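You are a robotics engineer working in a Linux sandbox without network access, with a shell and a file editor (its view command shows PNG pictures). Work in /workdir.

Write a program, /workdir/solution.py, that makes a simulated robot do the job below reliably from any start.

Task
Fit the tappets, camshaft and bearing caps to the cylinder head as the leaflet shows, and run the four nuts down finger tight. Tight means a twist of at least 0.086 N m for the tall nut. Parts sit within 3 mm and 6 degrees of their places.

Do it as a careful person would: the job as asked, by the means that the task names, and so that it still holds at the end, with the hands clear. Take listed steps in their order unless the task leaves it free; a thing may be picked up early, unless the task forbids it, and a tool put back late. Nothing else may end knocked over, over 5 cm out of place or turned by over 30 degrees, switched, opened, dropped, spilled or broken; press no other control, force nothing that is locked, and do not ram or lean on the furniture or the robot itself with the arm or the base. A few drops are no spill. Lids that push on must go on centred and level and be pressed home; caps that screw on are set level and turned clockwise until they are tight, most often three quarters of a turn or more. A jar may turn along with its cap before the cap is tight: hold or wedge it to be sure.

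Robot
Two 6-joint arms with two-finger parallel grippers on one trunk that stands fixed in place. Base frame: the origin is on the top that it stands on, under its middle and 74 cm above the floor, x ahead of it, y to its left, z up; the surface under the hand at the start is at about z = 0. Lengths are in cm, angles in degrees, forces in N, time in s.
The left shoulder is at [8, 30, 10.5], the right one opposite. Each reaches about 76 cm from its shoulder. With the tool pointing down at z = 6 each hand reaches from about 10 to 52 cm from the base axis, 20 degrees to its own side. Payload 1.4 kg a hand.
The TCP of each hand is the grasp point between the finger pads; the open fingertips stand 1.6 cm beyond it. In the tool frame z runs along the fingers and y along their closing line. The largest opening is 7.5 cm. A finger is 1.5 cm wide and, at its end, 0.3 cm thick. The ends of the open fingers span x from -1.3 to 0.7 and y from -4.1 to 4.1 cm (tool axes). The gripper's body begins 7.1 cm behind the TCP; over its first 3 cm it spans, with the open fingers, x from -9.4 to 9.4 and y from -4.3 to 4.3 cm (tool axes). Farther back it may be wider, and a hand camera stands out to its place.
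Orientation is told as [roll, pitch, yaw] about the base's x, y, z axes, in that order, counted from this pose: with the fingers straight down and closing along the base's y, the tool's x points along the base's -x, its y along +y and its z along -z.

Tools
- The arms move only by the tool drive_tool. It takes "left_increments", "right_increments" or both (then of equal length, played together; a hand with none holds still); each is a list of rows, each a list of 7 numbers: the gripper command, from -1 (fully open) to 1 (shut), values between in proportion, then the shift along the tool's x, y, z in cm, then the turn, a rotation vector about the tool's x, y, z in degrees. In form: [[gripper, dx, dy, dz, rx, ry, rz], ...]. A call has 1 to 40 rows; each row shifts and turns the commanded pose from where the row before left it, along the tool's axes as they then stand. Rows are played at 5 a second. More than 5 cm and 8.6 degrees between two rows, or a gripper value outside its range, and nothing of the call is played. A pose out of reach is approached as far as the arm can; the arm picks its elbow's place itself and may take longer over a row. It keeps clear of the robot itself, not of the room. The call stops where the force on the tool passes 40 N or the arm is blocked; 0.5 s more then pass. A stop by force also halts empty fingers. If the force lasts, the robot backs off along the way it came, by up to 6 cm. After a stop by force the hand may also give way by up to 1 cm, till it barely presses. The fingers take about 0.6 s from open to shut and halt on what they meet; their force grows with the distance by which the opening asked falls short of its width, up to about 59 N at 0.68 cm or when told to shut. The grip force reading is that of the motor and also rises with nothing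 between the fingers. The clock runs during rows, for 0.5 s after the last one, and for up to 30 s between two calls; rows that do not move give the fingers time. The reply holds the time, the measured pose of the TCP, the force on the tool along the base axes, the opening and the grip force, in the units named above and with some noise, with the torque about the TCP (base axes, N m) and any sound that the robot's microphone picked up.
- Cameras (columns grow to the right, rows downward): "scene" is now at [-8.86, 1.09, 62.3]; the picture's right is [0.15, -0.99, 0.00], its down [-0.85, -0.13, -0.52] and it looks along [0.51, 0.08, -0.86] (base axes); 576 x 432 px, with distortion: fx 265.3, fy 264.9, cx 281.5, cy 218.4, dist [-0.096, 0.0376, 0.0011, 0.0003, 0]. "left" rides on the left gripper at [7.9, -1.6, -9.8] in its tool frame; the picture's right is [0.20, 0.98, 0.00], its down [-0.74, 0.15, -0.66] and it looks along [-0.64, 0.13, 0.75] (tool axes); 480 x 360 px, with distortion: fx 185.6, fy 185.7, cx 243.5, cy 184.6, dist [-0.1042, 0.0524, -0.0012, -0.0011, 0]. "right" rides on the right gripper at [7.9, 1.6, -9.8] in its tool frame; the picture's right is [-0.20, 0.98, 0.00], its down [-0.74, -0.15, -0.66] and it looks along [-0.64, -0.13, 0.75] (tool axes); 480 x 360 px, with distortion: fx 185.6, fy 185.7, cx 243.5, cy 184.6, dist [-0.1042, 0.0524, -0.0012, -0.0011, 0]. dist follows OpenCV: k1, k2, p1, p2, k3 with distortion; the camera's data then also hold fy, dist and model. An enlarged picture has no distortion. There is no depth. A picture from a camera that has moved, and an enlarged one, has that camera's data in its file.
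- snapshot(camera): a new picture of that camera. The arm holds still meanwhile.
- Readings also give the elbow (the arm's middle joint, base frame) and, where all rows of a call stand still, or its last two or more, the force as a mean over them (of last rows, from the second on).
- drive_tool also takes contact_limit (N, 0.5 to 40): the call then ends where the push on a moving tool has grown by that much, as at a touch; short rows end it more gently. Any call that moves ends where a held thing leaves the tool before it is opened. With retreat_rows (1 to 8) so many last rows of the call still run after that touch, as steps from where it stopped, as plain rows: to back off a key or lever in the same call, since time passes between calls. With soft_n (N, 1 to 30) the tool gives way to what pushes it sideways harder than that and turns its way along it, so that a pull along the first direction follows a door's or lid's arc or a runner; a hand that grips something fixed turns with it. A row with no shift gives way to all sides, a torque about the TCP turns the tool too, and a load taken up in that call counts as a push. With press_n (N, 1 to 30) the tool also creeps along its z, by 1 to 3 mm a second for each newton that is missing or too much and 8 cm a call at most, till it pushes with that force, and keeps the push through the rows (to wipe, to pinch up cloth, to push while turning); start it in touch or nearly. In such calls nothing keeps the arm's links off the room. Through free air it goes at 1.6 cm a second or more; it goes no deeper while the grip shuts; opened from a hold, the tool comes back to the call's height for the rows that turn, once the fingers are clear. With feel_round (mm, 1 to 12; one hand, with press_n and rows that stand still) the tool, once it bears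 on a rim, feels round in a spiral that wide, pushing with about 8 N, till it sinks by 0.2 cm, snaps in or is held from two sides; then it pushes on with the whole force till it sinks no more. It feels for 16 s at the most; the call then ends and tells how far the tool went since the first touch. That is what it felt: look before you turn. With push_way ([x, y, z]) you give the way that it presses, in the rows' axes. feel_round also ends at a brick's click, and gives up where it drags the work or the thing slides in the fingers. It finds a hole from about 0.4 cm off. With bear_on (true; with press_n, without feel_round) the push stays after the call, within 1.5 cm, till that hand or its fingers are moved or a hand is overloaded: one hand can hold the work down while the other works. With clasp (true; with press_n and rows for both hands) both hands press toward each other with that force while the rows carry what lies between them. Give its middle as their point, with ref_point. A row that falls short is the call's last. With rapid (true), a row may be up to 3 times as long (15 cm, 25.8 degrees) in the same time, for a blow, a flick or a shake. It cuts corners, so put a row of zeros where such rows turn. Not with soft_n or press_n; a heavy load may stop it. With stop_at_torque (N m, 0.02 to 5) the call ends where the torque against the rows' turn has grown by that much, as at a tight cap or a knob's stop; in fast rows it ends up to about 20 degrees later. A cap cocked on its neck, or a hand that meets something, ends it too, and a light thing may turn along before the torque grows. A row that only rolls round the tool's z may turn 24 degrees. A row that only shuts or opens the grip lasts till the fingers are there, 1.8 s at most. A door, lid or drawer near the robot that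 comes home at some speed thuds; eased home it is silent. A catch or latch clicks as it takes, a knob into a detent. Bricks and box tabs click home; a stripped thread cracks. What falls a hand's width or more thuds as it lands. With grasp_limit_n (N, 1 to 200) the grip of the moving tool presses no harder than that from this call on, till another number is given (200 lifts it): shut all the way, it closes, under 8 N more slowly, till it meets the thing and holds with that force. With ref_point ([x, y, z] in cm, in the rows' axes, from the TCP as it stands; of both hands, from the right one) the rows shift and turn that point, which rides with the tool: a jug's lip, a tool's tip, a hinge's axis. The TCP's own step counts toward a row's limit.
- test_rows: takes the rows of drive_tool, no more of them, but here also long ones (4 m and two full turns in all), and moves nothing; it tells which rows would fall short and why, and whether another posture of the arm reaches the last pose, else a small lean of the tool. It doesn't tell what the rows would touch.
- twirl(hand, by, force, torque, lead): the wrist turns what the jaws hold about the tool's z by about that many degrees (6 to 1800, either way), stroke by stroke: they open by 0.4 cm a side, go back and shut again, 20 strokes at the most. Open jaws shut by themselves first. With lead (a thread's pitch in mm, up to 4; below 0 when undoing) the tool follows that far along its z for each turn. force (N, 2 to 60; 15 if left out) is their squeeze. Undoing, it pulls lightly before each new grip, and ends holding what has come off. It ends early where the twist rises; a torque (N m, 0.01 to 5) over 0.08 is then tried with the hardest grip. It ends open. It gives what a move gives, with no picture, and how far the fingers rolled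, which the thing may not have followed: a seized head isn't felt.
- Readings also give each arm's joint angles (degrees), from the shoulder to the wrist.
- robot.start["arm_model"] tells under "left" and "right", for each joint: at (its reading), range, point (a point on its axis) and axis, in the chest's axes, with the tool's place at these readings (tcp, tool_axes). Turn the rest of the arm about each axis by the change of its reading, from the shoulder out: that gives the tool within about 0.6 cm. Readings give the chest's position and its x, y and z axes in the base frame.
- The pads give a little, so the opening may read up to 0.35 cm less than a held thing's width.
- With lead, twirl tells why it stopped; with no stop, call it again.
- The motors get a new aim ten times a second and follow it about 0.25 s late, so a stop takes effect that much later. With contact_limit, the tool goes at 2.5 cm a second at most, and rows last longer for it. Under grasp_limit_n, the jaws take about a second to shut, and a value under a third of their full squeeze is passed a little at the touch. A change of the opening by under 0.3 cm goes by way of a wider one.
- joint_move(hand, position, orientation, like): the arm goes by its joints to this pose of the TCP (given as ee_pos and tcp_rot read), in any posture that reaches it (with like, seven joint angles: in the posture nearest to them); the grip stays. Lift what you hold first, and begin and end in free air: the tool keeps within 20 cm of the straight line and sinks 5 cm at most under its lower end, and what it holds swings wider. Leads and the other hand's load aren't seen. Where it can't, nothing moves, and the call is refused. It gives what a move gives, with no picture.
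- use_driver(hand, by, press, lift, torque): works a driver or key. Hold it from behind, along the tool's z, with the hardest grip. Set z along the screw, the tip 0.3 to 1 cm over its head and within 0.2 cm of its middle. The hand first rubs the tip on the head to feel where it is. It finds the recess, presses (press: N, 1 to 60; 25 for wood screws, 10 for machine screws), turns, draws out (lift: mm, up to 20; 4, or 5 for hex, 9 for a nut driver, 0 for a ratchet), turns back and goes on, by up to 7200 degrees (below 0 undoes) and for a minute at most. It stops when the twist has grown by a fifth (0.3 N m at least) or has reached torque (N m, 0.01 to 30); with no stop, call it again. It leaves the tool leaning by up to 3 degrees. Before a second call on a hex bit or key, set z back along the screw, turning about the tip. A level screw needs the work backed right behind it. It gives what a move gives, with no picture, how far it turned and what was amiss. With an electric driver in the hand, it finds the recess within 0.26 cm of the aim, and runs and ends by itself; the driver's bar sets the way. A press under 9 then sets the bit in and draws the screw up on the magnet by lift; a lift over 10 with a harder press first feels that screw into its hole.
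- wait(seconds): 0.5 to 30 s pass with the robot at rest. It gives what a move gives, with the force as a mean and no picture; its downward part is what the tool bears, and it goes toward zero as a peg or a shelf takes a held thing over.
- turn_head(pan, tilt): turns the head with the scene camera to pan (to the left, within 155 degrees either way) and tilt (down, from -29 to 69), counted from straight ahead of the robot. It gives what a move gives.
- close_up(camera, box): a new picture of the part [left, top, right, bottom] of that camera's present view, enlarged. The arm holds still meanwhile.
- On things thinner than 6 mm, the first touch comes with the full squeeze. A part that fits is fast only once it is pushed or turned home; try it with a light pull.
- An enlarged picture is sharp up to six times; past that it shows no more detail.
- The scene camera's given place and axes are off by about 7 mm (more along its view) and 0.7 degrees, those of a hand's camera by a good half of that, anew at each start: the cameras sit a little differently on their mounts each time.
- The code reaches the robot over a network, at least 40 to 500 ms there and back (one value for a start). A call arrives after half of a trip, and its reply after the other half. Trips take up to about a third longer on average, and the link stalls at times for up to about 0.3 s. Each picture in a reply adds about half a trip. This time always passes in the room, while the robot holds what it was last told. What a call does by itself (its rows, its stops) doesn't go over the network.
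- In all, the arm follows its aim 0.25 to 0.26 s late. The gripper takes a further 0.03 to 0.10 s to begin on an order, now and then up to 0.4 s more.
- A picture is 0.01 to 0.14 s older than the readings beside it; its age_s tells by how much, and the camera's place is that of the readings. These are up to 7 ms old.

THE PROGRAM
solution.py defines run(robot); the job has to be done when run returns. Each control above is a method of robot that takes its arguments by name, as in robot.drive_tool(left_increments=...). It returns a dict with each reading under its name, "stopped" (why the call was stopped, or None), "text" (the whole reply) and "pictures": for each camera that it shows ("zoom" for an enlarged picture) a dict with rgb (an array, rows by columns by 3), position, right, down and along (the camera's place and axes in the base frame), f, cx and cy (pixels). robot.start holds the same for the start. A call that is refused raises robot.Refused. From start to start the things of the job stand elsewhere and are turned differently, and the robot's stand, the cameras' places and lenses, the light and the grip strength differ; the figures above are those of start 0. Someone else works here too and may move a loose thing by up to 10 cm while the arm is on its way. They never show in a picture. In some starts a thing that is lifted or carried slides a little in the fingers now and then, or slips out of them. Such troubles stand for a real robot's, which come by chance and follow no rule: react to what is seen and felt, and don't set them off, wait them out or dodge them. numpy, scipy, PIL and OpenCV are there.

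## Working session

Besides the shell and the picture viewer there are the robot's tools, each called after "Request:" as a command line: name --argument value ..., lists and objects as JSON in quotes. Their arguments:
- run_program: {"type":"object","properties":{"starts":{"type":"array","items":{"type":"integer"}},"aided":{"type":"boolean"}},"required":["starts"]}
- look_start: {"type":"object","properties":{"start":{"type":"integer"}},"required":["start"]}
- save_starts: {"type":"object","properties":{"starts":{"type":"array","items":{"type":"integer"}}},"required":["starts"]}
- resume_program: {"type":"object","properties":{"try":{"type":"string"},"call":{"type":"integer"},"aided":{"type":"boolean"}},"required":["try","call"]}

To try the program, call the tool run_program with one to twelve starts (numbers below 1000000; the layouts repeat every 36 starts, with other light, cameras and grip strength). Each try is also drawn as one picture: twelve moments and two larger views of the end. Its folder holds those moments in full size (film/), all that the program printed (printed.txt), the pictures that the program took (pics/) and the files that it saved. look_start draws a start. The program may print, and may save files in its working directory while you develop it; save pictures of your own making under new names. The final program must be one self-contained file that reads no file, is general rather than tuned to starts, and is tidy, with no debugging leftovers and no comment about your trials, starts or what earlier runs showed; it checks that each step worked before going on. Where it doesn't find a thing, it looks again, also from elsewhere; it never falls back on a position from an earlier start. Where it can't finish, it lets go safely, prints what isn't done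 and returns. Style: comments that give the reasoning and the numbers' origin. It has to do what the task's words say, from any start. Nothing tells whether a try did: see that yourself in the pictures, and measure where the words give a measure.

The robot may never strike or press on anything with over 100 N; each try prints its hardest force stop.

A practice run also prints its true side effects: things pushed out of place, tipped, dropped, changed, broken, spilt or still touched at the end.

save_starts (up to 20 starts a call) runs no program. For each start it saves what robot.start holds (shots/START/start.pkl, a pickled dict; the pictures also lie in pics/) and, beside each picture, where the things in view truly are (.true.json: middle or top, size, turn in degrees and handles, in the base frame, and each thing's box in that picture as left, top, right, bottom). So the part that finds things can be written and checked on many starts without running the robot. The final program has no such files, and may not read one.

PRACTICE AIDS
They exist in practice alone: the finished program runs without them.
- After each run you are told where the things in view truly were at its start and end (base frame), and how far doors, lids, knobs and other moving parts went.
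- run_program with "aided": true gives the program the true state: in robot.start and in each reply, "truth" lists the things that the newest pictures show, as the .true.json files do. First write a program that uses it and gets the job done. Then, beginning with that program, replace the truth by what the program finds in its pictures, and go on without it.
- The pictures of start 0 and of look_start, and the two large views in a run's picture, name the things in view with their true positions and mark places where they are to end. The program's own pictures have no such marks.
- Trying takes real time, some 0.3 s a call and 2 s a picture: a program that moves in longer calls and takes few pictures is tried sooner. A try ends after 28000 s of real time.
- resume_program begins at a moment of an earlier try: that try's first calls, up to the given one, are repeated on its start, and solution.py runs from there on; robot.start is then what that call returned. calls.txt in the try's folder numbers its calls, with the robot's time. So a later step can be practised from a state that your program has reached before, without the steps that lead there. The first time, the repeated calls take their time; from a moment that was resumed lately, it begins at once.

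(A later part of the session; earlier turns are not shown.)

```bash
cd /workdir && cat src/a_geom.py src/b_vision.py
```

```text
import copy
import itertools

import cv2
import numpy as np
from scipy.optimize import linear_sum_assignment
from scipy.spatial import ConvexHull
from scipy.spatial.transform import Rotation

X, Y, Z = np.eye(3)


# ---------------------------------------------------------------- poses (4 x 4, cm)

def unit(v):
    v = np.asarray(v, float)
    return v / np.maximum(np.linalg.norm(v, axis=-1, keepdims=True), 1e-12)


def turn(vector):
    """Rotation matrix of a rotation vector in radians."""
    return cv2.Rodrigues(np.asarray(vector, float))[0]


def turn_of(R):
    return Rotation.from_matrix(R).as_rotvec()


def about(axis, degrees):
    return turn(unit(axis) * np.radians(degrees))


def pose(p=(0, 0, 0), R=None):
    T = np.eye(4)
    T[:3, 3] = p
    if R is not None:
        T[:3, :3] = R
    return T


def flat_pose(x, y, z, yaw):
    return pose((x, y, z), about(Z, yaw))


def up(T, height):
    return pose(height * Z) @ T


def inv(T):
    return pose(-T[:3, :3].T @ T[:3, 3], T[:3, :3].T)


def apply(T, points):
    return np.asarray(points, float) @ T[:3, :3].T + T[:3, 3]


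def nudge(T, d):
    """T shifted by d[:3] and turned by d[3:], both in its own axes."""
    return T @ pose(d[:3], turn(d[3:]))


def gap(A, B):
    """The nudge that takes A to B."""
    D = inv(A) @ B
    return np.r_[D[:3, 3], turn_of(D[:3, :3])]


def angle_between(a, b):
    return float(np.degrees(np.arccos(np.clip(unit(a) @ unit(b), -1, 1))))


def yaw_of(v):
    return float(np.degrees(np.arctan2(v[1], v[0])))


def wrap(angle, period=360.0):
    return (angle + period / 2) % period - period / 2


def prior_of(shift, degrees):
    """Information matrix of a pose known to so many cm and degrees (each one number or three)."""
    sd = np.r_[np.ones(3) * shift, np.ones(3) * np.radians(degrees)]
    return np.diag(1 / sd ** 2)


def adjoint(T):
    """Takes a nudge in the axes of T to the same nudge in the axes that T is given in."""
    A = np.zeros((6, 6))
    A[:3, :3] = A[3:, 3:] = T[:3, :3]
    A[:3, 3:] = np.cross(T[:3, 3], T[:3, :3].T).T
    return A


def prior_at(T, shift, degrees, point=(0, 0, 0)):
    """A prior for nudges of T, told for one of the model's points and in the axes that T is given in."""
    A = adjoint(pose(-T[:3, :3] @ point, T[:3, :3]))
    return A.T @ prior_of(shift, degrees) @ A


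# ---------------------------------------------------------------- convex solids

class Solid:
    """A convex body as the planes that bound it; it hides edges and stands in the hand's way."""

    def __init__(self, corners, planes=None):
        self.corners = np.asarray(corners, float)
        if planes is None:
            planes = np.unique(np.round(ConvexHull(self.corners).equations, 4), axis=0)
        self.planes = planes
        self.middle = self.corners.mean(0)
        self.radius = np.linalg.norm(self.corners - self.middle, axis=1).max()

    def moved(self, T):
        normals = self.planes[:, :3] @ T[:3, :3].T
        return Solid(apply(T, self.corners), np.c_[normals, self.planes[:, 3] - normals @ T[:3, 3]])

    def distance(self, points):
        """Lower bound of the distance of points, below 0 inside."""
        return (points @ self.planes[:, :3].T + self.planes[:, 3]).max(-1)

    def hides(self, eye, points, grow=0.0):
        """Which of the points lie behind the solid, seen from the eye."""
        rate = (points - eye) @ self.planes[:, :3].T
        room = grow - (self.planes[:, :3] @ eye + self.planes[:, 3])
        t = room / np.where(np.abs(rate) < 1e-9, 1e-9, rate)
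        enter = np.where(rate < -1e-9, t, -np.inf).max(1)
        leave = np.where(rate >= -1e-9, t, np.inf).min(1)
        return (enter < leave) & (enter < 1) & (leave > 0)


def box(xs, ys, zs):
    return Solid(list(itertools.product(xs, ys, zs)))


def ring_points(centre, radius, n, axis=Z, phase=0.0):
    u = X if abs(axis[0]) < 0.5 else Y
    a = phase + np.arange(n) * 2 * np.pi / n
    return np.asarray(centre, float) + radius * (np.outer(np.cos(a), u) + np.outer(np.sin(a), np.cross(axis, u)))


def drum(a, b, radius, n=16):
    axis = unit(np.subtract(b, a))
    return Solid(np.r_[ring_points(a, radius, n, axis), ring_points(b, radius, n, axis)])


def moved(solids, T):
    return [s.moved(T) for s in solids]


def corners_of(solids):
    return np.concatenate([s.corners for s in solids])


def in_sight(eye, points, solids, grow=0.0):
    seen = np.ones(len(points), bool)
    for solid in solids:
        seen[seen] = ~solid.hides(eye, points[seen], grow)
    return seen


# ---------------------------------------------------------------- pictures and edge fitting

class View:
    """An undistorted picture. `read` is the camera's pose as the robot tells it."""

    def __init__(self, picture):
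        self.rgb = np.asarray(picture["rgb"], np.float32)
        self.f, self.c = float(picture["f"]), np.array([picture["cx"], picture["cy"]], float)
        self.c -= 0.5  # cx and cy count from the corner of the first pixel
        if "dist" in picture:
            lens = np.array([[self.f, 0, self.c[0]], [0, picture["fy"], self.c[1]], [0, 0, 1]])
            ideal = np.array([[self.f, 0, self.c[0]], [0, self.f, self.c[1]], [0, 0, 1]])
            self.rgb = cv2.undistort(self.rgb, lens, np.asarray(picture["dist"], float), None, ideal)
        axes = np.array([picture["right"], picture["down"], picture["along"]], float).T
        self.read = pose(picture["position"], Rotation.from_matrix(axes).as_matrix())
        self.size = np.array(self.rgb.shape[1::-1])
        self._soft = {}

    def soft(self, sigma):
        if sigma not in self._soft:
            self._soft[sigma] = cv2.GaussianBlur(self.rgb, (0, 0), sigma)
        return self._soft[sigma]

    def pixel(self, points):
        """Pixels of points in the camera's axes."""
        return self.c + self.f * points[..., :2] / np.maximum(points[..., 2:], 1e-3)

    def ray(self, pixels):
        pixels = np.asarray(pixels, float)
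        return np.concatenate([(pixels - self.c) / self.f, np.ones(pixels.shape[:-1] + (1,))], -1)

    def inside(self, pixels, border=0):
        return ((pixels >= border) & (pixels <= self.size - 1 - border)).all(-1)

    def colours(self, pixels, sigma=0.7):
        flat = pixels.reshape(-1, pixels.shape[-2], 2).astype(np.float32)
        got = cv2.remap(self.soft(sigma), flat, None, cv2.INTER_LINEAR, borderMode=cv2.BORDER_REPLICATE)
        return got.reshape(pixels.shape[:-1] + (3,))


# What is expected across an edge, as weights on the relative change of red, green and blue toward
# its inner side. Relative changes are the same under any brightness and colour cast.
ANY = np.zeros(3)
BRIGHT = np.ones(3) / 3
DARK = -BRIGHT
RED = np.array([0.6, -0.6, 0.0])
BRASS = np.array([0.7, 0.0, -0.7])
NOT_GREEN = np.array([1.0, -1.6, 0.6])


class Edges:
    """Sample points on the edges of a model: place, direction, inner side, expected change, label."""

    def __init__(self):
        self.parts = []

    def add(self, points, tangents, inner, kind, label):
        n = len(points)
        if n:
            full = [np.broadcast_to(np.asarray(v, float), (n, 3)) for v in (points, tangents, inner, kind)]
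            self.parts.append((np.concatenate(full, 1), [label] * n))

    def line(self, a, b, inner, kind, label, step):
        a, b = np.asarray(a, float), np.asarray(b, float)
        n = max(1, int(np.linalg.norm(b - a) / step))
        self.add(a + np.outer((np.arange(n) + 0.5) / n, b - a), unit(b - a), inner, kind, label)

    def circle(self, centre, radius, kind, label, n, axis=Z, keep=None):
        """`keep` picks samples by their outward direction."""
        out = ring_points((0, 0, 0), 1.0, n, axis, 0.1)
        if keep is not None:
            out = out[keep(out)]
        self.add(np.asarray(centre) + radius * out, np.cross(axis, out), -out, kind, label)

    def flanks(self, a, b, radius, eye, kind, label, step):
        """The two outlines of a cylinder from a to b."""
        a, b = np.asarray(a, float), np.asarray(b, float)
        axis = unit(b - a)
        toward = (eye - a) - axis * ((eye - a) @ axis)
        cos = min(radius / max(np.linalg.norm(toward), 1e-6), 1.0)
        for side in (-1, 1):
            out = cos * unit(toward) + side * np.sqrt(1 - cos ** 2) * np.cross(axis, unit(toward))
            self.line(a + radius * out, b + radius * out, -out, kind, label, step)

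    def prism(self, outline, z0, z1, eye, outer, crease, label, step, trim=0.08):
        """An upright prism over a counter-clockwise outline: `outer` on its contour, `crease` inside it."""
        corners = np.c_[np.asarray(outline, float), np.zeros(len(outline))]
        along = unit(np.roll(corners, -1, 0) - corners)
        out = np.cross(along, Z)
        seen = ((eye - corners) * out).sum(1) > 0
        for i, a in enumerate(corners):
            a0, b0 = a + trim * along[i], corners[(i + 1) % len(corners)] - trim * along[i]
            for z, face_seen, inward in ((z1, eye[2] > z1, -Z), (z0, eye[2] < z0, Z)):
                if face_seen != seen[i]:
                    self.line(a0 + z * Z, b0 + z * Z, -out[i] if face_seen else inward, outer, label, step)
                elif face_seen and crease is not None:
                    self.line(a0 + z * Z, b0 + z * Z, -out[i], crease, label + " crease", step)
            if seen[i] != seen[i - 1] and z1 - z0 > 4 * trim:
                self.line(a + (z0 + trim) * Z, a + (z1 - trim) * Z, along[i] if seen[i] else -along[i - 1],
                          outer, label, step)

    def drop(self, unwanted):
        for i, (data, labels) in enumerate(self.parts):
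            keep = ~unwanted(data[:, :3])
            self.parts[i] = (data[keep], labels[:keep.sum()])

    def include(self, other, T):
        for data, labels in other.parts:
            p, t, s = apply(T, data[:, :3]), data[:, 3:6] @ T[:3, :3].T, data[:, 6:9] @ T[:3, :3].T
            self.parts.append((np.c_[p, t, s, data[:, 9:]], labels))

    def arrays(self):
        data = np.concatenate([p[0] for p in self.parts])
        return data[:, :3], data[:, 3:6], data[:, 6:9], data[:, 9:], np.concatenate([p[1] for p in self.parts])


class Sampled:
    """The edge samples of a model that a view shows, for the model at T in the camera's axes."""

    def __init__(self, view, model, T, screens):
        eye = inv(T)[:3, 3]
        points, tangents, inner, kinds, labels = model.edges(eye).arrays()
        q = apply(T, points)
        keep = (q[:, 2] > 2) & view.inside(view.pixel(q), 3)
        # A sample lies on its own body, so that body is shrunk a little; other things are grown.
        for solid in model.solids:
            keep[keep] = ~solid.hides(eye, points[keep], -0.06)
        for solid in screens:
            keep[keep] = ~solid.hides(np.zeros(3), q[keep], 0.1)
        self.points, self.kinds, self.labels, q = points[keep], kinds[keep], labels[keep], q[keep]
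        self.pixels = view.pixel(q)
        self.along = unit(view.pixel(q + 0.01 * tangents[keep] @ T[:3, :3].T) - self.pixels)
        across = self.along[:, ::-1] * [1, -1]
        inward = view.pixel(q + 0.01 * inner[keep] @ T[:3, :3].T) - self.pixels
        self.normals = across * np.where((across * inward).sum(1) < 0, -1, 1)[:, None]
        # How far each sample moves across its edge, in pixels, for a nudge of the model.
        g = view.f / q[:, 2:] * np.c_[self.normals, -(self.normals * q[:, :2]).sum(1) / q[:, 2]] @ T[:3, :3]
        self.jacobian = np.c_[g, np.cross(self.points, g)]


def strength(change, kinds):
    """0 to 1: how well relative colour changes match what is expected; 4 % a pixel counts half."""
    signed = np.maximum((change * kinds).sum(-1), 0)
    s = np.where(np.abs(kinds).sum(-1) > 0, signed, np.sqrt((change ** 2).mean(-1)))
    return s / (s + 0.04)


def find_edges(view, s, reach):
    """For each sample the offset across its edge (px) of the likeliest edge within reach, and its strength."""
    step = max(0.5, reach / 10)
    sigma = 0.7 if step < 0.8 else 1.2 if step < 1.6 else 2.0
    offsets = np.arange(-np.ceil(reach / step) - 4, np.ceil(reach / step) + 5) * step
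    grid = s.pixels[:, None] + offsets[None, :, None] * s.normals[:, None]
    colour = sum(view.colours(grid + k * s.along[:, None], sigma) for k in (-1.2, 0, 1.2)) / 3
    # Dividing by a wide mean, not by the pixel itself, keeps the edge from creeping to its dark side.
    level = cv2.blur(colour, (9, 1), borderType=cv2.BORDER_REPLICATE) + 20
    slope = np.gradient(colour, step, axis=1)
    match = strength(slope / level * (sigma / 0.7) ** 0.5, s.kinds[:, None])
    peak = np.zeros_like(match, bool)
    peak[:, 3:-3] = (match[:, 3:-3] >= match[:, 2:-4]) & (match[:, 3:-3] > match[:, 4:-2])
    merit = np.where(peak, match ** 2 * np.exp(-2 * (offsets / reach) ** 2), 0)
    rows, best = np.arange(len(merit)), merit.argmax(1).clip(3, len(offsets) - 4)
    found = np.where(merit[rows, best] > 0, match[rows, best], 0)
    # The place itself is the peak of the plain slope, taken along the colour change that was found.
    plain = (slope * unit(slope[rows, best])[:, None]).sum(-1)
    for _ in range(2):
        best += np.stack([plain[rows, best + k] for k in (-1, 0, 1)]).argmax(0) - 1
    a, b, c = (plain[rows, best + k] for k in (-1, 0, 1))
    return offsets[best] + step * np.clip(0.5 * (a - c) / np.minimum(a - 2 * b + c, -1e-6), -0.5, 0.5), found


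class Fit:
    """A model's pose T in the camera's axes, with what the picture alone tells of it (info)."""

    def __init__(self, T, info=None, labels=(), hits=()):
        self.T, self.info = T, np.zeros((6, 6)) if info is None else info
        self.labels, self.hits = np.asarray(labels, str), np.asarray(hits, float)
        self.count = len(self.hits)
        self.score = float(self.hits.mean()) if self.count else 0.0

    def share(self, word):
        """Mean match and number of the samples whose label holds the word."""
        mine = np.char.find(self.labels, word) >= 0
        return (float(self.hits[mine].mean()) if mine.any() else 0.0), int(mine.sum())


def fit_edges(view, model, T, prior, reach=6.0, screens=(), expected=None):
    """Pull the model onto the picture's edges, searching ever less widely.

    The prior holds it to `expected` (T if None); screens are solids in the camera's axes that hide it.
    """
    expected = T if expected is None else expected
    reaches = [2.5, 2.5]
    while reaches[0] < reach:
        reaches.insert(0, reaches[0] * 1.5)
    for width in reaches:
        s = Sampled(view, model, T, screens)
        if len(s.points) < 8:
            return Fit(T)
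        offset, found = find_edges(view, s, width)
        scale, d, pull = 0.3 * width, np.zeros(6), gap(T, expected)
        for _ in range(5):
            near = 1 / (1 + ((offset - s.jacobian @ d) / scale) ** 2)
            # Neighbouring samples share their errors, so each counts as if it were 1 px off.
            w = found ** 2 * near ** 2 / max(1.0, scale) ** 2
            info = s.jacobian.T @ (w[:, None] * s.jacobian)
            d = np.linalg.solve(info + prior, s.jacobian.T @ (w * offset) + prior @ pull)
        T = nudge(T, d)
    hits = np.clip(found / 0.5, 0, 1) * np.exp(-0.5 * ((offset - s.jacobian @ d) / 1.0) ** 2)
    return Fit(T, info, s.labels, hits)


def best_shifts(view, model, T, reach, screens=(), count=1):
    """The shifts in the picture (px), within reach, that lay the model's edges best on the picture's."""
    s = Sampled(view, model, T, screens)
    if len(s.points) < 8:
        return [(0.0, np.zeros(2))]
    pick = slice(None, None, 1 + len(s.points) // 300)
    step = 2 if reach < 30 else 3 if reach < 70 else int(reach / 20)
    image = view.soft(0.6 * step)
    level = view.soft(4.0) + 20
    gx, gy = np.gradient(image, axis=1) / level, np.gradient(image, axis=0) / level
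    axis = np.arange(-int(reach // step), int(reach // step) + 1) * step
    shifts = np.stack(np.meshgrid(axis, axis), -1).reshape(-1, 2)
    at = np.rint(s.pixels[pick][:, None] + shifts).astype(int)
    ok = view.inside(at)
    u, v = np.clip(at, 0, view.size - 1).transpose(2, 0, 1)
    n = s.normals[pick][:, None, None]
    across = gx[v, u] * n[..., 0] + gy[v, u] * n[..., 1]
    lengthwise = gy[v, u] * n[..., 0] - gx[v, u] * n[..., 1]
    aligned = (across ** 2).sum(-1) / ((across ** 2 + lengthwise ** 2).sum(-1) + 1e-9)
    score = (strength(1.5 * across, s.kinds[pick][:, None]) * aligned ** 2 * ok).mean(0)
    best = []
    for _ in range(count):
        i = score.argmax()
        best.append((float(score[i]), shifts[i].astype(float)))
        score[np.linalg.norm(shifts - shifts[i], axis=1) < 3 * step] = 0
    return best


def swung(view, T, shift, point=(0, 0, 0)):
    """T as it would be if the camera were turned so that the model's point moves by shift pixels."""
    q = apply(T, point)
    a, b = unit(q), unit(view.ray(view.pixel(q) + shift))
    return pose(R=turn(np.cross(a, b))) @ T


def search(view, model, guesses, prior, reach, screens=(), tries=4, point=(0, 0, 0)):
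    """The best fit from any of the guessed poses (camera's axes), each moved by up to `reach` cm.

    The prior may be a function of the guess.
    """
    starts = []
    for T in guesses:
        pixels = reach * view.f / np.linalg.norm(apply(T, point))
        for score, shift in best_shifts(view, model, T, pixels, screens, 2):
            starts.append((score, swung(view, T, shift, point), T))
    starts.sort(key=lambda start: -start[0])
    fits = [fit_edges(view, model, T, prior(guess) if callable(prior) else prior, 8.0, screens, guess)
            for _, T, guess in starts[:tries]]
    return max(fits, key=lambda fit: fit.score * fit.count / (fit.count + 10))
```

```bash
cd /workdir && cat src/c_models.py src/d_chain.py
```

```text
# ---------------------------------------------------------------- the things, as measured in close-ups (cm)

DECK, RIM, TOWER_TOP, STUD_TOP = 6.0, 7.3, 9.92, 12.98  # heights on the head above the mat
TOWER_Y, STUD_X, STUD_RADIUS = 6.0, 2.8, 0.49
BORES = {-9.6: 1.228, -2.4: 1.477, 2.4: 1.477, 9.6: 1.228}  # place along the head: radius
REST = pose((13.0, -1.0, 3.7))  # where the wooden rest holds the camshaft, in the head's axes


class Head:
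    """Origin on the mat between the middle bores, y toward the black slot, the ports toward -x."""

    def __init__(self):
        self.solids = [box((-5.5, 5.5), (-11.2, 14.0), (0, 5.0)), box((-4.4, 4.4), (-12.3, 15.1), (0, 5.0))]
        for y in (-TOWER_Y, TOWER_Y):
            self.solids.append(box((-4.08, 4.08), (y - 1.07, y + 1.07), (5, TOWER_TOP - 1.16)))
            for s in (-1, 1):
                self.solids.append(box((s * 1.16, s * 4.08), (y - 1.07, y + 1.07), (5, TOWER_TOP)))
                self.solids.append(drum((s * STUD_X, y, TOWER_TOP), (s * STUD_X, y, STUD_TOP), STUD_RADIUS))
        # What also stands in a hand's way: deck, plate with its bolts, ports and the rings round the bores.
        self.plate = box((-6, 6), (-15, 17.5), (0, 0.7))
        self.bulk = self.solids[2:] + [self.plate, box((-5.6, 5.6), (-12.4, 15.2), (0, 5.1)),
                                       box((-4.9, 4.9), (-11.8, 14.6), (0, DECK))]
        self.bulk += [drum((x, y, 0), (x, y, 1.4), 0.9, 8) for x in (-4.6, 4.6) for y in (-13.7, 16.3)]
        self.bulk += [box((-7.0, 0), (y - 2, y + 2), (0, 5.1)) for y in (-7.2, 7.2)]
        self.bulk += [drum((0, y, DECK), (0, y, RIM), r + 0.55) for y, r in BORES.items()]

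    def edges(self, eye):
        e = Edges()
        e.prism([(-6.03, -15), (5.9, -15), (5.9, 17.47), (-6.03, 17.47)], 0.11, 0.7, eye, RED, None, "plate", 0.63, 0.3)
        for x in (-5.595, 5.54):
            e.line((x, -10.4, 5.04), (x, 13.2, 5.04), -x * X, ANY, "body", 0.63)
        for y in (-12.39, 15.19):
            e.line((-3.6, y, 5.04), (3.6, y, 5.04), -y * Y, ANY, "body", 0.63)
        e.prism([(-3.49, 12.11), (3.45, 12.11), (3.45, 13.89), (-3.49, 13.89)], DECK, DECK + 0.01, eye,
                DARK, DARK, "slot", 0.37, 0.15)
        for y, r in BORES.items():
            e.circle((0, y, RIM), r, DARK, f"bore {y}", 32)
            e.circle((0, y, RIM), r + 0.545, ANY, "boss", 24)
        for y, s in itertools.product((-TOWER_Y, TOWER_Y), (-1, 1)):
            top = [(s * x, y + w, TOWER_TOP) for x, w in ((1.14, -1.085), (4.075, -1.085), (4.075, 1.085), (1.14, 1.085))]
            for i, corner in enumerate(top):
                e.line(corner, top[i - 1], X, ANY, "tower", 0.37)
            for corner in top[1:3]:
                e.line((*corner[:2], DECK + 0.3), corner, X, ANY, "tower", 0.47)
            foot = np.array([s * STUD_X, y, 0])
            e.flanks(foot + (TOWER_TOP + 0.2) * Z, foot + (STUD_TOP - 0.2) * Z, STUD_RADIUS, eye, ANY, "stud", 0.31)
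            e.circle(foot + STUD_TOP * Z, 0.393, ANY, "stud top", 12)
        return e


TOOL_DOWN = np.diag([-1.0, 1.0, -1.0])
FINGER_TIP, FINGER_FRONT = 1.525, 0.624


def pinch(lean, at):
    """A tool pose that closes along y, its hand leaning toward its camera, the fingertips reaching down to `at`."""
    R = about(Y, -lean) @ TOOL_DOWN
    return pose(np.add(at, 0.6 * abs(np.sin(np.radians(lean))) * Z) - R @ [0.04, 0, FINGER_TIP], R)


def yaws(step, span=360):
    return np.array([flat_pose(0, 0, 0, yaw) for yaw in range(0, span, step)])


def plain(model):
    """The model as seen against metal or the fingers, where its outline has no green to go by."""
    twin = copy.copy(model)
    twin.outline = ANY if model.outline is NOT_GREEN else model.outline
    return twin


class Grips:
    """The tool's poses on a part (`holds`), how unwelcome each is, the part's `width` between the fingers,
    and the `turns` of the part that give as good a hold again."""

    def __init__(self, holds, efforts, width, turns):
        self.holds, self.efforts = np.array(holds), np.broadcast_to(efforts, len(holds))
        self.width, self.turns = width, turns


def grips_from_above(points, width, turns, lie=np.eye(4)):
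    """The hand leans as far as the gripper's body (one way) and its camera (the other) stay off the mat."""
    leans = (0, 8, 15, 22, 30, 38, -8, -15, -22, -30)
    return Grips([inv(lie) @ pinch(lean, point) for point in points for lean in leans],
                 np.tile(np.abs(leans) / 30, len(points)), width, turns)


def grips_all_round(middle, width, turns):
    """Across a round part, from any side. The hand can't swing through a full right angle near the mat, so a part
    is let go while still tilted, by less than would tip it back (42 degrees for the small tappet)."""
    return Grips([pose(middle, about(Y, angle)) @ pinch(0, -0.3 * Z) for angle in range(-180, 180, 6)], 0.0, width, turns)


def on_floor(model, R):
    """A model turned by R, with its lowest point on the mat."""
    return pose(-(corners_of(model.solids) @ R.T)[:, 2].min() * Z, R)


# A part's model also has `lies`: its resting poses on the mat, upright first, each with the yaw after which it
# repeats. Its `righting` gives, for a pose other than upright, the grips to use, the poses in which to let it go
# (with the lie that it then falls into), and lies in which it may wait between two moves.


class Tappet:
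    """Origin in the middle of its foot, z up. Both rims are chamfered, and the top carries a disc."""

    height, foot_chamfer, top_chamfer = 2.6, 0.175, 0.05

    def __init__(self, name, radius):
        self.name, self.radius = name, radius
        self.solids = [drum((0, 0, 0), (0, 0, self.height), radius)]
        self.outline = ANY  # its polished side mirrors the mat
        self.middle, self.length = self.height / 2 * Z, 4.0
        self.grips = grips_from_above([(0, 0, 1.1)], 2 * radius, yaws(15))
        self.lies = [(np.eye(4), 0), (on_floor(self, about(Y, 90)), 360), (on_floor(self, about(Y, 180)), 0)]

    def righting(self, T):
        ends = [(on_floor(self, about(Y, tilt)), np.eye(4)) for tilt in (0, 10, 18, 26)]
        return grips_all_round(self.middle, 2 * self.radius, yaws(15)), ends, [self.lies[1][0]]

    def edges(self, eye):
        e, r = Edges(), self.radius
        e.flanks(0.3 * Z, (self.height - 0.2) * Z, r, eye, self.outline, "flank", 0.15)

        def facing(out):
            return out @ eye > r

        for z, inward, chamfer in ((0.0, 1, self.foot_chamfer), (self.height, -1, self.top_chamfer)):
            seen = (z - eye[2]) * inward > 0
            e.circle((z + inward * chamfer) * Z, r, ANY if seen else self.outline, "shoulder", 40, keep=facing)
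            if seen:
                e.circle(z * Z, r - chamfer - 0.005, self.outline, "end", 40, keep=lambda out: out @ eye < -r)
        if eye[2] > self.height:
            e.circle((self.height + 0.03) * Z, r - 0.295, ANY, "disc", 36, keep=facing if r > 1.3 else None)
        return e


class Nut:
    """Origin in the middle of its foot, z up, two flats facing y."""

    name, height, across, hole = "nut", 1.4, 1.7, 0.528

    def __init__(self):
        self.corners = ring_points((0, 0, 0), self.across / np.sqrt(3), 6)
        self.solids = [Solid(np.r_[self.corners, self.corners + self.height * Z])]
        self.outline = BRASS
        self.middle, self.length = self.height / 2 * Z, 2.5
        self.grips = grips_from_above([(0, 0, 0.35)], self.across, yaws(60))
        self.lies = [(np.eye(4), 60), (on_floor(self, about(X, 90)), 180)]

    def righting(self, T):
        """On its side it shows its corners to the fingers. Either face may come up."""
        ends = [(on_floor(self, about(Y, flip + tilt)), np.eye(4)) for flip in (0, 180) for tilt in (0, 10, 18, 26)]
        return grips_all_round(self.middle, self.across + 0.15, yaws(30)), ends, [self.lies[1][0]]

    def edges(self, eye):
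        e = Edges()
        e.prism(self.corners[:, :2], 0, self.height, eye, self.outline, ANY, "hex", 0.12)
        if not 0 <= eye[2] <= self.height:
            e.circle(self.height * (eye[2] > 0) * Z, self.hole, ANY, "hole", 20)
        return e


class Cap:
    """Origin in the middle of its foot, z up, x through both holes."""

    name, height, length, width, hole, arch = "cap", 1.8, 8.15, 2.19, 0.55, 1.13

    def __init__(self):
        self.solids = [box((-self.length / 2, self.length / 2), (-self.width / 2, self.width / 2), (0, self.height))]
        self.outline = NOT_GREEN
        self.middle = self.height / 2 * Z
        # Beside the arch, for the camshaft's collars leave the fingers no room in the middle.
        self.grips = grips_from_above([(-2.5, 0, 0.45), (2.3, 0, 0.45)], self.width, yaws(180))
        self.lies = [(np.eye(4), 180), (on_floor(self, about(X, 90)), 360), (on_floor(self, about(X, 180)), 180)]

    def righting(self, T):
        """Too long to be gripped by its ends, it is rolled sideways past its tipping point, a face at a time."""
        roll = 90 * round(np.degrees(np.arctan2(T[2, 1], T[2, 2])) / 90)
        lie, on_side = on_floor(self, about(X, roll)), roll % 180 != 0
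        lie = pose(-apply(lie, self.middle) * [1, 1, 0]) @ lie
        grips = [grips_from_above([(x, 0, 0.9) for x in (-1.8, 1.8)], self.height if on_side else self.width,
                                  None, flat_pose(0, 0, 0, yaw) @ lie) for yaw in (0, 180)]
        grips = Grips(np.concatenate([g.holds for g in grips]), np.tile(grips[0].efforts, 2), grips[0].width, np.eye(4)[None])
        steps = [-np.sign(roll) * 53] if on_side else [-61, 61] if roll else [0]
        return grips, [(on_floor(self, about(X, roll + step)), on_floor(self, about(X, roll + 90 * np.sign(step))))
                       for step in steps], [lie]

    def edges(self, eye):
        a, b = self.length / 2, self.width / 2
        e = Edges()
        e.prism([(-a, -b), (a, -b), (a, b), (-a, b)], 0, self.height, eye, self.outline, ANY, "block", 0.23)
        e.drop(lambda p: (np.abs(p[:, 0]) < self.arch + 0.1) & (p[:, 2] < 0.1))
        if abs(eye[1]) > b:
            e.circle((0, np.sign(eye[1]) * b, 0), self.arch, ANY, "arch", 36, Y, keep=lambda out: out[:, 2] > 0.1)
        if not 0 <= eye[2] <= self.height:
            for x in (-STUD_X, STUD_X):
                e.circle((x, 0, self.height * (eye[2] > 0)), self.hole, ANY, "hole", 20)
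        return e


class Camshaft:
    """Origin on its axis midway between the journals, y toward the sprocket, the noses up to either side."""

    name = "camshaft"
    shaft, journal, collar, heel, sprocket = 0.89, 1.1, 1.465, 1.345, 2.75  # radii
    tail, wheel, half_journal, half_lobe, collar_out = -10.85, (12.75, 13.25), 1.2, 0.6, 1.41
    nose, nose_out = 0.55, 1.39  # the radius of a lobe's nose, and its middle's distance from the axis
    lobes = {-9.6: -70, -2.4: 70, 2.4: -70, 9.6: 70}  # place: the nose's angle from upright

    def __init__(self):
        self.solids = [drum(self.tail * Y, 13.4 * Y, self.shaft), drum(*np.outer(self.wheel, Y), self.sprocket)]
        self.solids += [drum((y - self.half_journal) * Y, (y + self.half_journal) * Y, self.journal) for y in (-TOWER_Y, TOWER_Y)]
        self.collars = [TOWER_Y - self.collar_out, TOWER_Y + self.collar_out]
        self.solids += [drum((y - 0.12) * Y, (y + 0.12) * Y, self.collar - 0.03) for y in self.collars]
        self.profiles = [self.profile(y, angle) for y, angle in self.lobes.items()]
        self.solids += [Solid(np.r_[p[::2] - self.half_lobe * Y, p[::2] + self.half_lobe * Y]) for p, _ in self.profiles]
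        self.outline = NOT_GREEN
        # On the bare shaft between the middle lobes, from any side and either way round.
        # The more the hand leans, the farther on its tips go, to keep the fingers' edges off both lobes.
        ways = list(itertools.product(range(-180, 180, 10), (-90, 90), (10, 17, 25, 35)))
        holds = [pose(R=about(Y, roll) @ about(Z, yaw)) @ pinch(lean, (lean / 20 - 1, 0, -0.8)) for roll, yaw, lean in ways]
        self.grips = Grips(holds, [abs(lean - 17) / 30 for _, _, lean in ways], 2 * self.shaft, np.eye(4)[None])
        self.middle, self.length = Y, 24.3
        self.lies = [(self.on_mat(0), 360)]

    def righting(self, T):
        """It stays put in any roll that has the round back of its last lobe on the mat."""
        lies = [self.on_mat(roll) for roll in range(-50, 91, 20)]
        return self.grips, [(lie, lie) for lie in lies], lies

    def on_mat(self, roll):
        """On the mat it rests on its sprocket and its last lobe."""
        low = -(self.profiles[0][0] @ about(Y, roll)[2]).min()
        slope = (self.sprocket - low) / (self.wheel[0] + 9.6)
        return pose((low + 9.6 * slope) * Z, turn(slope * X) @ about(Y, roll))

    def profile(self, y, angle):
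        """Points round a lobe and their outward directions: heel, flank, nose, flank."""
        flank = np.arccos((self.heel - self.nose) / self.nose_out)
        angles = np.r_[np.linspace(flank, 2 * np.pi - flank, 22), [-flank] * 3, np.linspace(-flank, flank, 8), [flank] * 3]
        out = np.c_[np.sin(angles), 0 * angles, np.cos(angles)]
        share = np.r_[[0] * 22, 0.25, 0.5, 0.75, [1] * 8, 0.75, 0.5, 0.25][:, None]
        points = (1 - share) * self.heel * out + share * (self.nose_out * Z + self.nose * out)
        return y * Y + points @ about(Y, angle).T, out @ about(Y, angle).T

    def edges(self, eye):
        e = Edges()

        def facing(out):
            return out @ eye > self.collar

        e.flanks((self.tail + 0.2) * Y, self.wheel[0] * Y, self.shaft, eye, self.outline, "shaft", 0.3)
        for y in (-TOWER_Y, TOWER_Y):
            e.flanks((y - 1) * Y, (y + 1) * Y, self.journal, eye, self.outline, "journal", 0.2)
        for side in (-1, 1):
            e.circle((side * self.half_journal - TOWER_Y) * Y, self.journal, ANY, "journal end", 24, Y, facing)
        for y in self.collars:
            e.circle((y + 0.045 * np.sign(y - eye[1])) * Y, self.collar, ANY, "collar", 30, Y, facing)
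        for points, out in self.profiles:
            lit = ((eye - points) * out).sum(1)
            for end in (-self.half_lobe, self.half_lobe):
                seen = (lit > 0) | ((eye[1] - points[0, 1] - end) * end > 0)
                e.add(points[seen] + end * Y, np.cross(Y, out[seen]), -out[seen], ANY, "lobe end")
            for i in np.flatnonzero(lit * np.roll(lit, 1) < 0):
                p = (points[i] * lit[i - 1] - points[i - 1] * lit[i]) / (lit[i - 1] - lit[i])
                e.line(p - 0.45 * Y, p + 0.45 * Y, -out[i], self.outline, "lobe side", 0.149)
        return e


def rest_solids():
    """The wooden rest in the head's axes: a bolted board and two blocks with cheeks."""
    solids = [box((-3.2, 3.2), (-8, 8), (-3.7, -2.5))]
    for y in (-TOWER_Y, TOWER_Y):
        solids.append(box((-2.3, 2.3), (y - 0.7, y + 0.7), (-3.7, -1.15)))
        solids += [box((s * 1.2, s * 2.3), (y - 0.7, y + 0.7), (-3.7, 0.0)) for s in (-1, 1)]
    return moved(solids, REST)


class Leaflet:
    """A card that leans back over its foot. Origin under its middle, the printed side toward -x."""

    width, depth, height, ridge = 42.0, 19.3, 26.5, 5.0

    def __init__(self):
        w, d = self.width / 2, self.depth / 2
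        self.solids = [Solid([(x, y, z) for y in (-w, w) for x, z in ((-d, 0), (d, 0), (self.ridge, self.height))])]

    def edges(self, eye):
        w, d = self.width / 2, self.depth / 2
        e = Edges()
        e.line((-d, -w, 0), (-d, w, 0), Z, BRIGHT, "foot", 1.0)
        e.line((self.ridge, -w, self.height), (self.ridge, w, self.height), -Z, BRIGHT, "ridge", 1.0)
        for s in (-1, 1):
            e.line((-d, s * w, 0), (self.ridge, s * w, self.height), -s * Y, BRIGHT, "side", 0.7)
        return e


# Cross-sections of a finger in the tool's axes: z, x of its slanting back edge, thickness.
FINGER = np.array([(FINGER_TIP, -0.55, 0.29), (-1.0, -2.7, 0.75), (-3.0, -4.6, 1.55), (-5.0, -7.5, 2.6), (-6.7, -9.4, 2.7)])


class Fingers:
    """Both fingers at an opening, in the tool's axes."""

    def __init__(self, opening):
        self.half = opening / 2
        self.solids = []
        self.screens = [Solid([(x, s * (self.half + y), z) for z, back, thick in FINGER[i:i + 2]
                               for x in (back, FINGER_FRONT) for y in (0, thick)])
                        for s in (-1, 1) for i in range(len(FINGER) - 1)]

    def edges(self, eye):
        e = Edges()
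        for s in (-1, 1):
            def stretch(a, b, inner, start, end, n):
                a, b = (np.array([x, s * (self.half + y), z]) for x, y, z in (a, b))
                e.add(a + np.linspace(start, end, n)[:, None] * (b - a), unit(b - a), inner, DARK, "finger")
            stretch((FINGER_FRONT, 0.29, 1.5), (FINGER_FRONT, 0.618, -0.3), -s * Y, 0.2, 0.9, 10)
            stretch((FINGER_FRONT, 0.407, -0.3), (FINGER_FRONT, 2.175, -4.5), -s * Y, 0.25, 0.8, 16)
            stretch((FINGER_FRONT, 0.1, FINGER_TIP), (FINGER_FRONT, 0.25, FINGER_TIP), -Z, 0.2, 0.8, 3)
            if s * eye[1] < self.half - 0.3:
                stretch((-0.5, 0.006, 1.6), (-2.7, 0.046, -1.0), X, 0.15, 0.9, 12)
                stretch((0.7, 0.006, FINGER_TIP), (-0.5, 0.006, FINGER_TIP), -Z, 0.2, 0.7, 5)
        return e


# ---------------------------------------------------------------- kinematics

REAL_JOINTS = [0, 1, 3, 4, 5, 6]  # the third of the seven readings has no axis


def spin(axis, degrees):
    """Rotation matrices about axis 0, 1 or 2 for an array of angles."""
    a = np.radians(degrees)
    R = np.zeros(np.shape(a) + (3, 3))
    i, j = (axis + 1) % 3, (axis + 2) % 3
    R[..., axis, axis] = 1
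    R[..., i, i] = R[..., j, j] = np.cos(a)
    R[..., j, i] = np.sin(a)
    R[..., i, j] = -np.sin(a)
    return R


def poses(p, R):
    T = np.zeros(np.broadcast_shapes(p.shape[:-1], R.shape[:-2]) + (4, 4))
    T[..., :3, :3], T[..., :3, 3], T[..., 3, 3] = R, p, 1
    return T


class Chain:
    """One arm: a turntable, three hinges in one upright plane, a sideways hinge and a roll.

    The lengths come from the robot's own arm model. All methods take arrays of postures or poses.
    One arm's readings count some joints the other way round; here both count alike.
    """

    def __init__(self, start, side):
        model = start["arm_model"][side]
        at, points, axes, limits = (np.array(model[key], float)[REAL_JOINTS]
                                    for key in ("at", "point", "axis", "range"))
        points += start["chest position"]
        tool_axes = np.array(model["tool_axes"], float)
        sense = np.sign([axes[0, 2], 1, 1, 1, axes[4] @ tool_axes[0], axes[5] @ tool_axes[2]])
        middle = np.array([0, 0, 0, 0, 90, 0])
        at = middle + sense * (at - middle)
        self.limits = np.sort(middle + sense * (limits.T - middle), axis=0).T
        self.base = np.r_[points[0, :2], 0]
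        shoulder, elbow, wrist, side_hinge = (points[1:5] - self.base) @ spin(2, at[0])
        self.shoulder = shoulder * [1, 0, 1]
        self.upper, self.fore = np.linalg.norm(elbow - shoulder), np.linalg.norm(wrist - elbow)
        self.bend = at[1] + at[2] - yaw_of((wrist - elbow)[[2, 0]])
        self.neck = (side_hinge - wrist) @ spin(1, at[1:4].sum())[:, 2]
        self.reach = np.zeros(3)
        bare = self.tool(at)
        self.reach = (np.add(model["tcp"], start["chest position"]) - bare[:3, 3]) @ bare[:3, :3]

    def frame(self, q):
        """Shoulder, elbow, wrist hinge and wrist centre, and the tool's axes."""
        q = np.asarray(q, float)
        table = spin(2, q[..., 0])
        upper = q[..., 1]
        neck = upper + q[..., 2] + q[..., 3]
        joints = [self.base + table @ self.shoulder]
        for length, tilt in ((self.upper, upper), (self.fore, upper + q[..., 2] - self.bend), (self.neck, neck)):
            joints.append(joints[-1] + length * (table @ spin(1, tilt))[..., 2])
        R = table @ spin(1, neck - 180) @ TOOL_DOWN @ spin(0, q[..., 4] - 90) @ spin(2, q[..., 5])
        return np.stack(joints, -2), R

    def tool(self, q):
        joints, R = self.frame(q)
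        return poses(joints[..., 3, :] + R @ self.reach, R)

    def solve(self, T):
        """The elbow-up posture for tool poses; not a number where the arm is too short."""
        R = T[..., :3, :3]
        centre = T[..., :3, 3] - R @ self.reach - self.base
        table = np.degrees(np.arctan2(centre[..., 1], centre[..., 0]))
        R = spin(2, -table) @ R
        neck = np.degrees(np.arctan2(R[..., 0, 2], R[..., 2, 2])) % 360
        R = TOOL_DOWN @ spin(1, 180 - neck) @ R
        sideways = 90 + np.degrees(np.arctan2(-R[..., 1, 2], R[..., 2, 2]))
        roll = np.degrees(np.arctan2(-R[..., 0, 1], R[..., 0, 0]))
        out = np.hypot(centre[..., 0], centre[..., 1]) - self.shoulder[0] - self.neck * np.sin(np.radians(neck))
        up = centre[..., 2] - self.shoulder[2] - self.neck * np.cos(np.radians(neck))
        with np.errstate(invalid="ignore"):
            knee = np.arccos((out ** 2 + up ** 2 - self.upper ** 2 - self.fore ** 2) / (2 * self.upper * self.fore))
        upper = np.degrees(np.arctan2(out, up)
                           - np.arctan2(self.fore * np.sin(knee), self.upper + self.fore * np.cos(knee)))
        elbow = np.degrees(knee) + self.bend
        return np.stack([table, upper, elbow, neck - upper - elbow, sideways, roll], -1)

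    def room(self, q):
        """Degrees left to the nearest joint limit."""
        return np.nan_to_num(np.minimum(q - self.limits[:, 0], self.limits[:, 1] - q).min(-1), nan=-99)

    def jacobian(self, q):
        """Shift (cm) and turn (rad) of the tool in base axes for a radian of each joint, 6 x 6."""
        joints, R = self.frame(q)
        hinge = spin(2, q[0])[:, 1]
        axes = np.array([Z, hinge, hinge, hinge, (R @ spin(2, -q[5]))[:, 0], R[:, 2]])
        points = np.array([self.base, *joints, joints[3]])
        return np.r_[np.cross(axes, joints[3] + R @ self.reach - points).T, axes.T]


def read_pose(reply, side):
    R = Rotation.from_euler("xyz", reply[side + "_tcp_rot"], degrees=True).as_matrix() @ TOOL_DOWN
    return pose(reply[side + "_ee_pos"], R)
```

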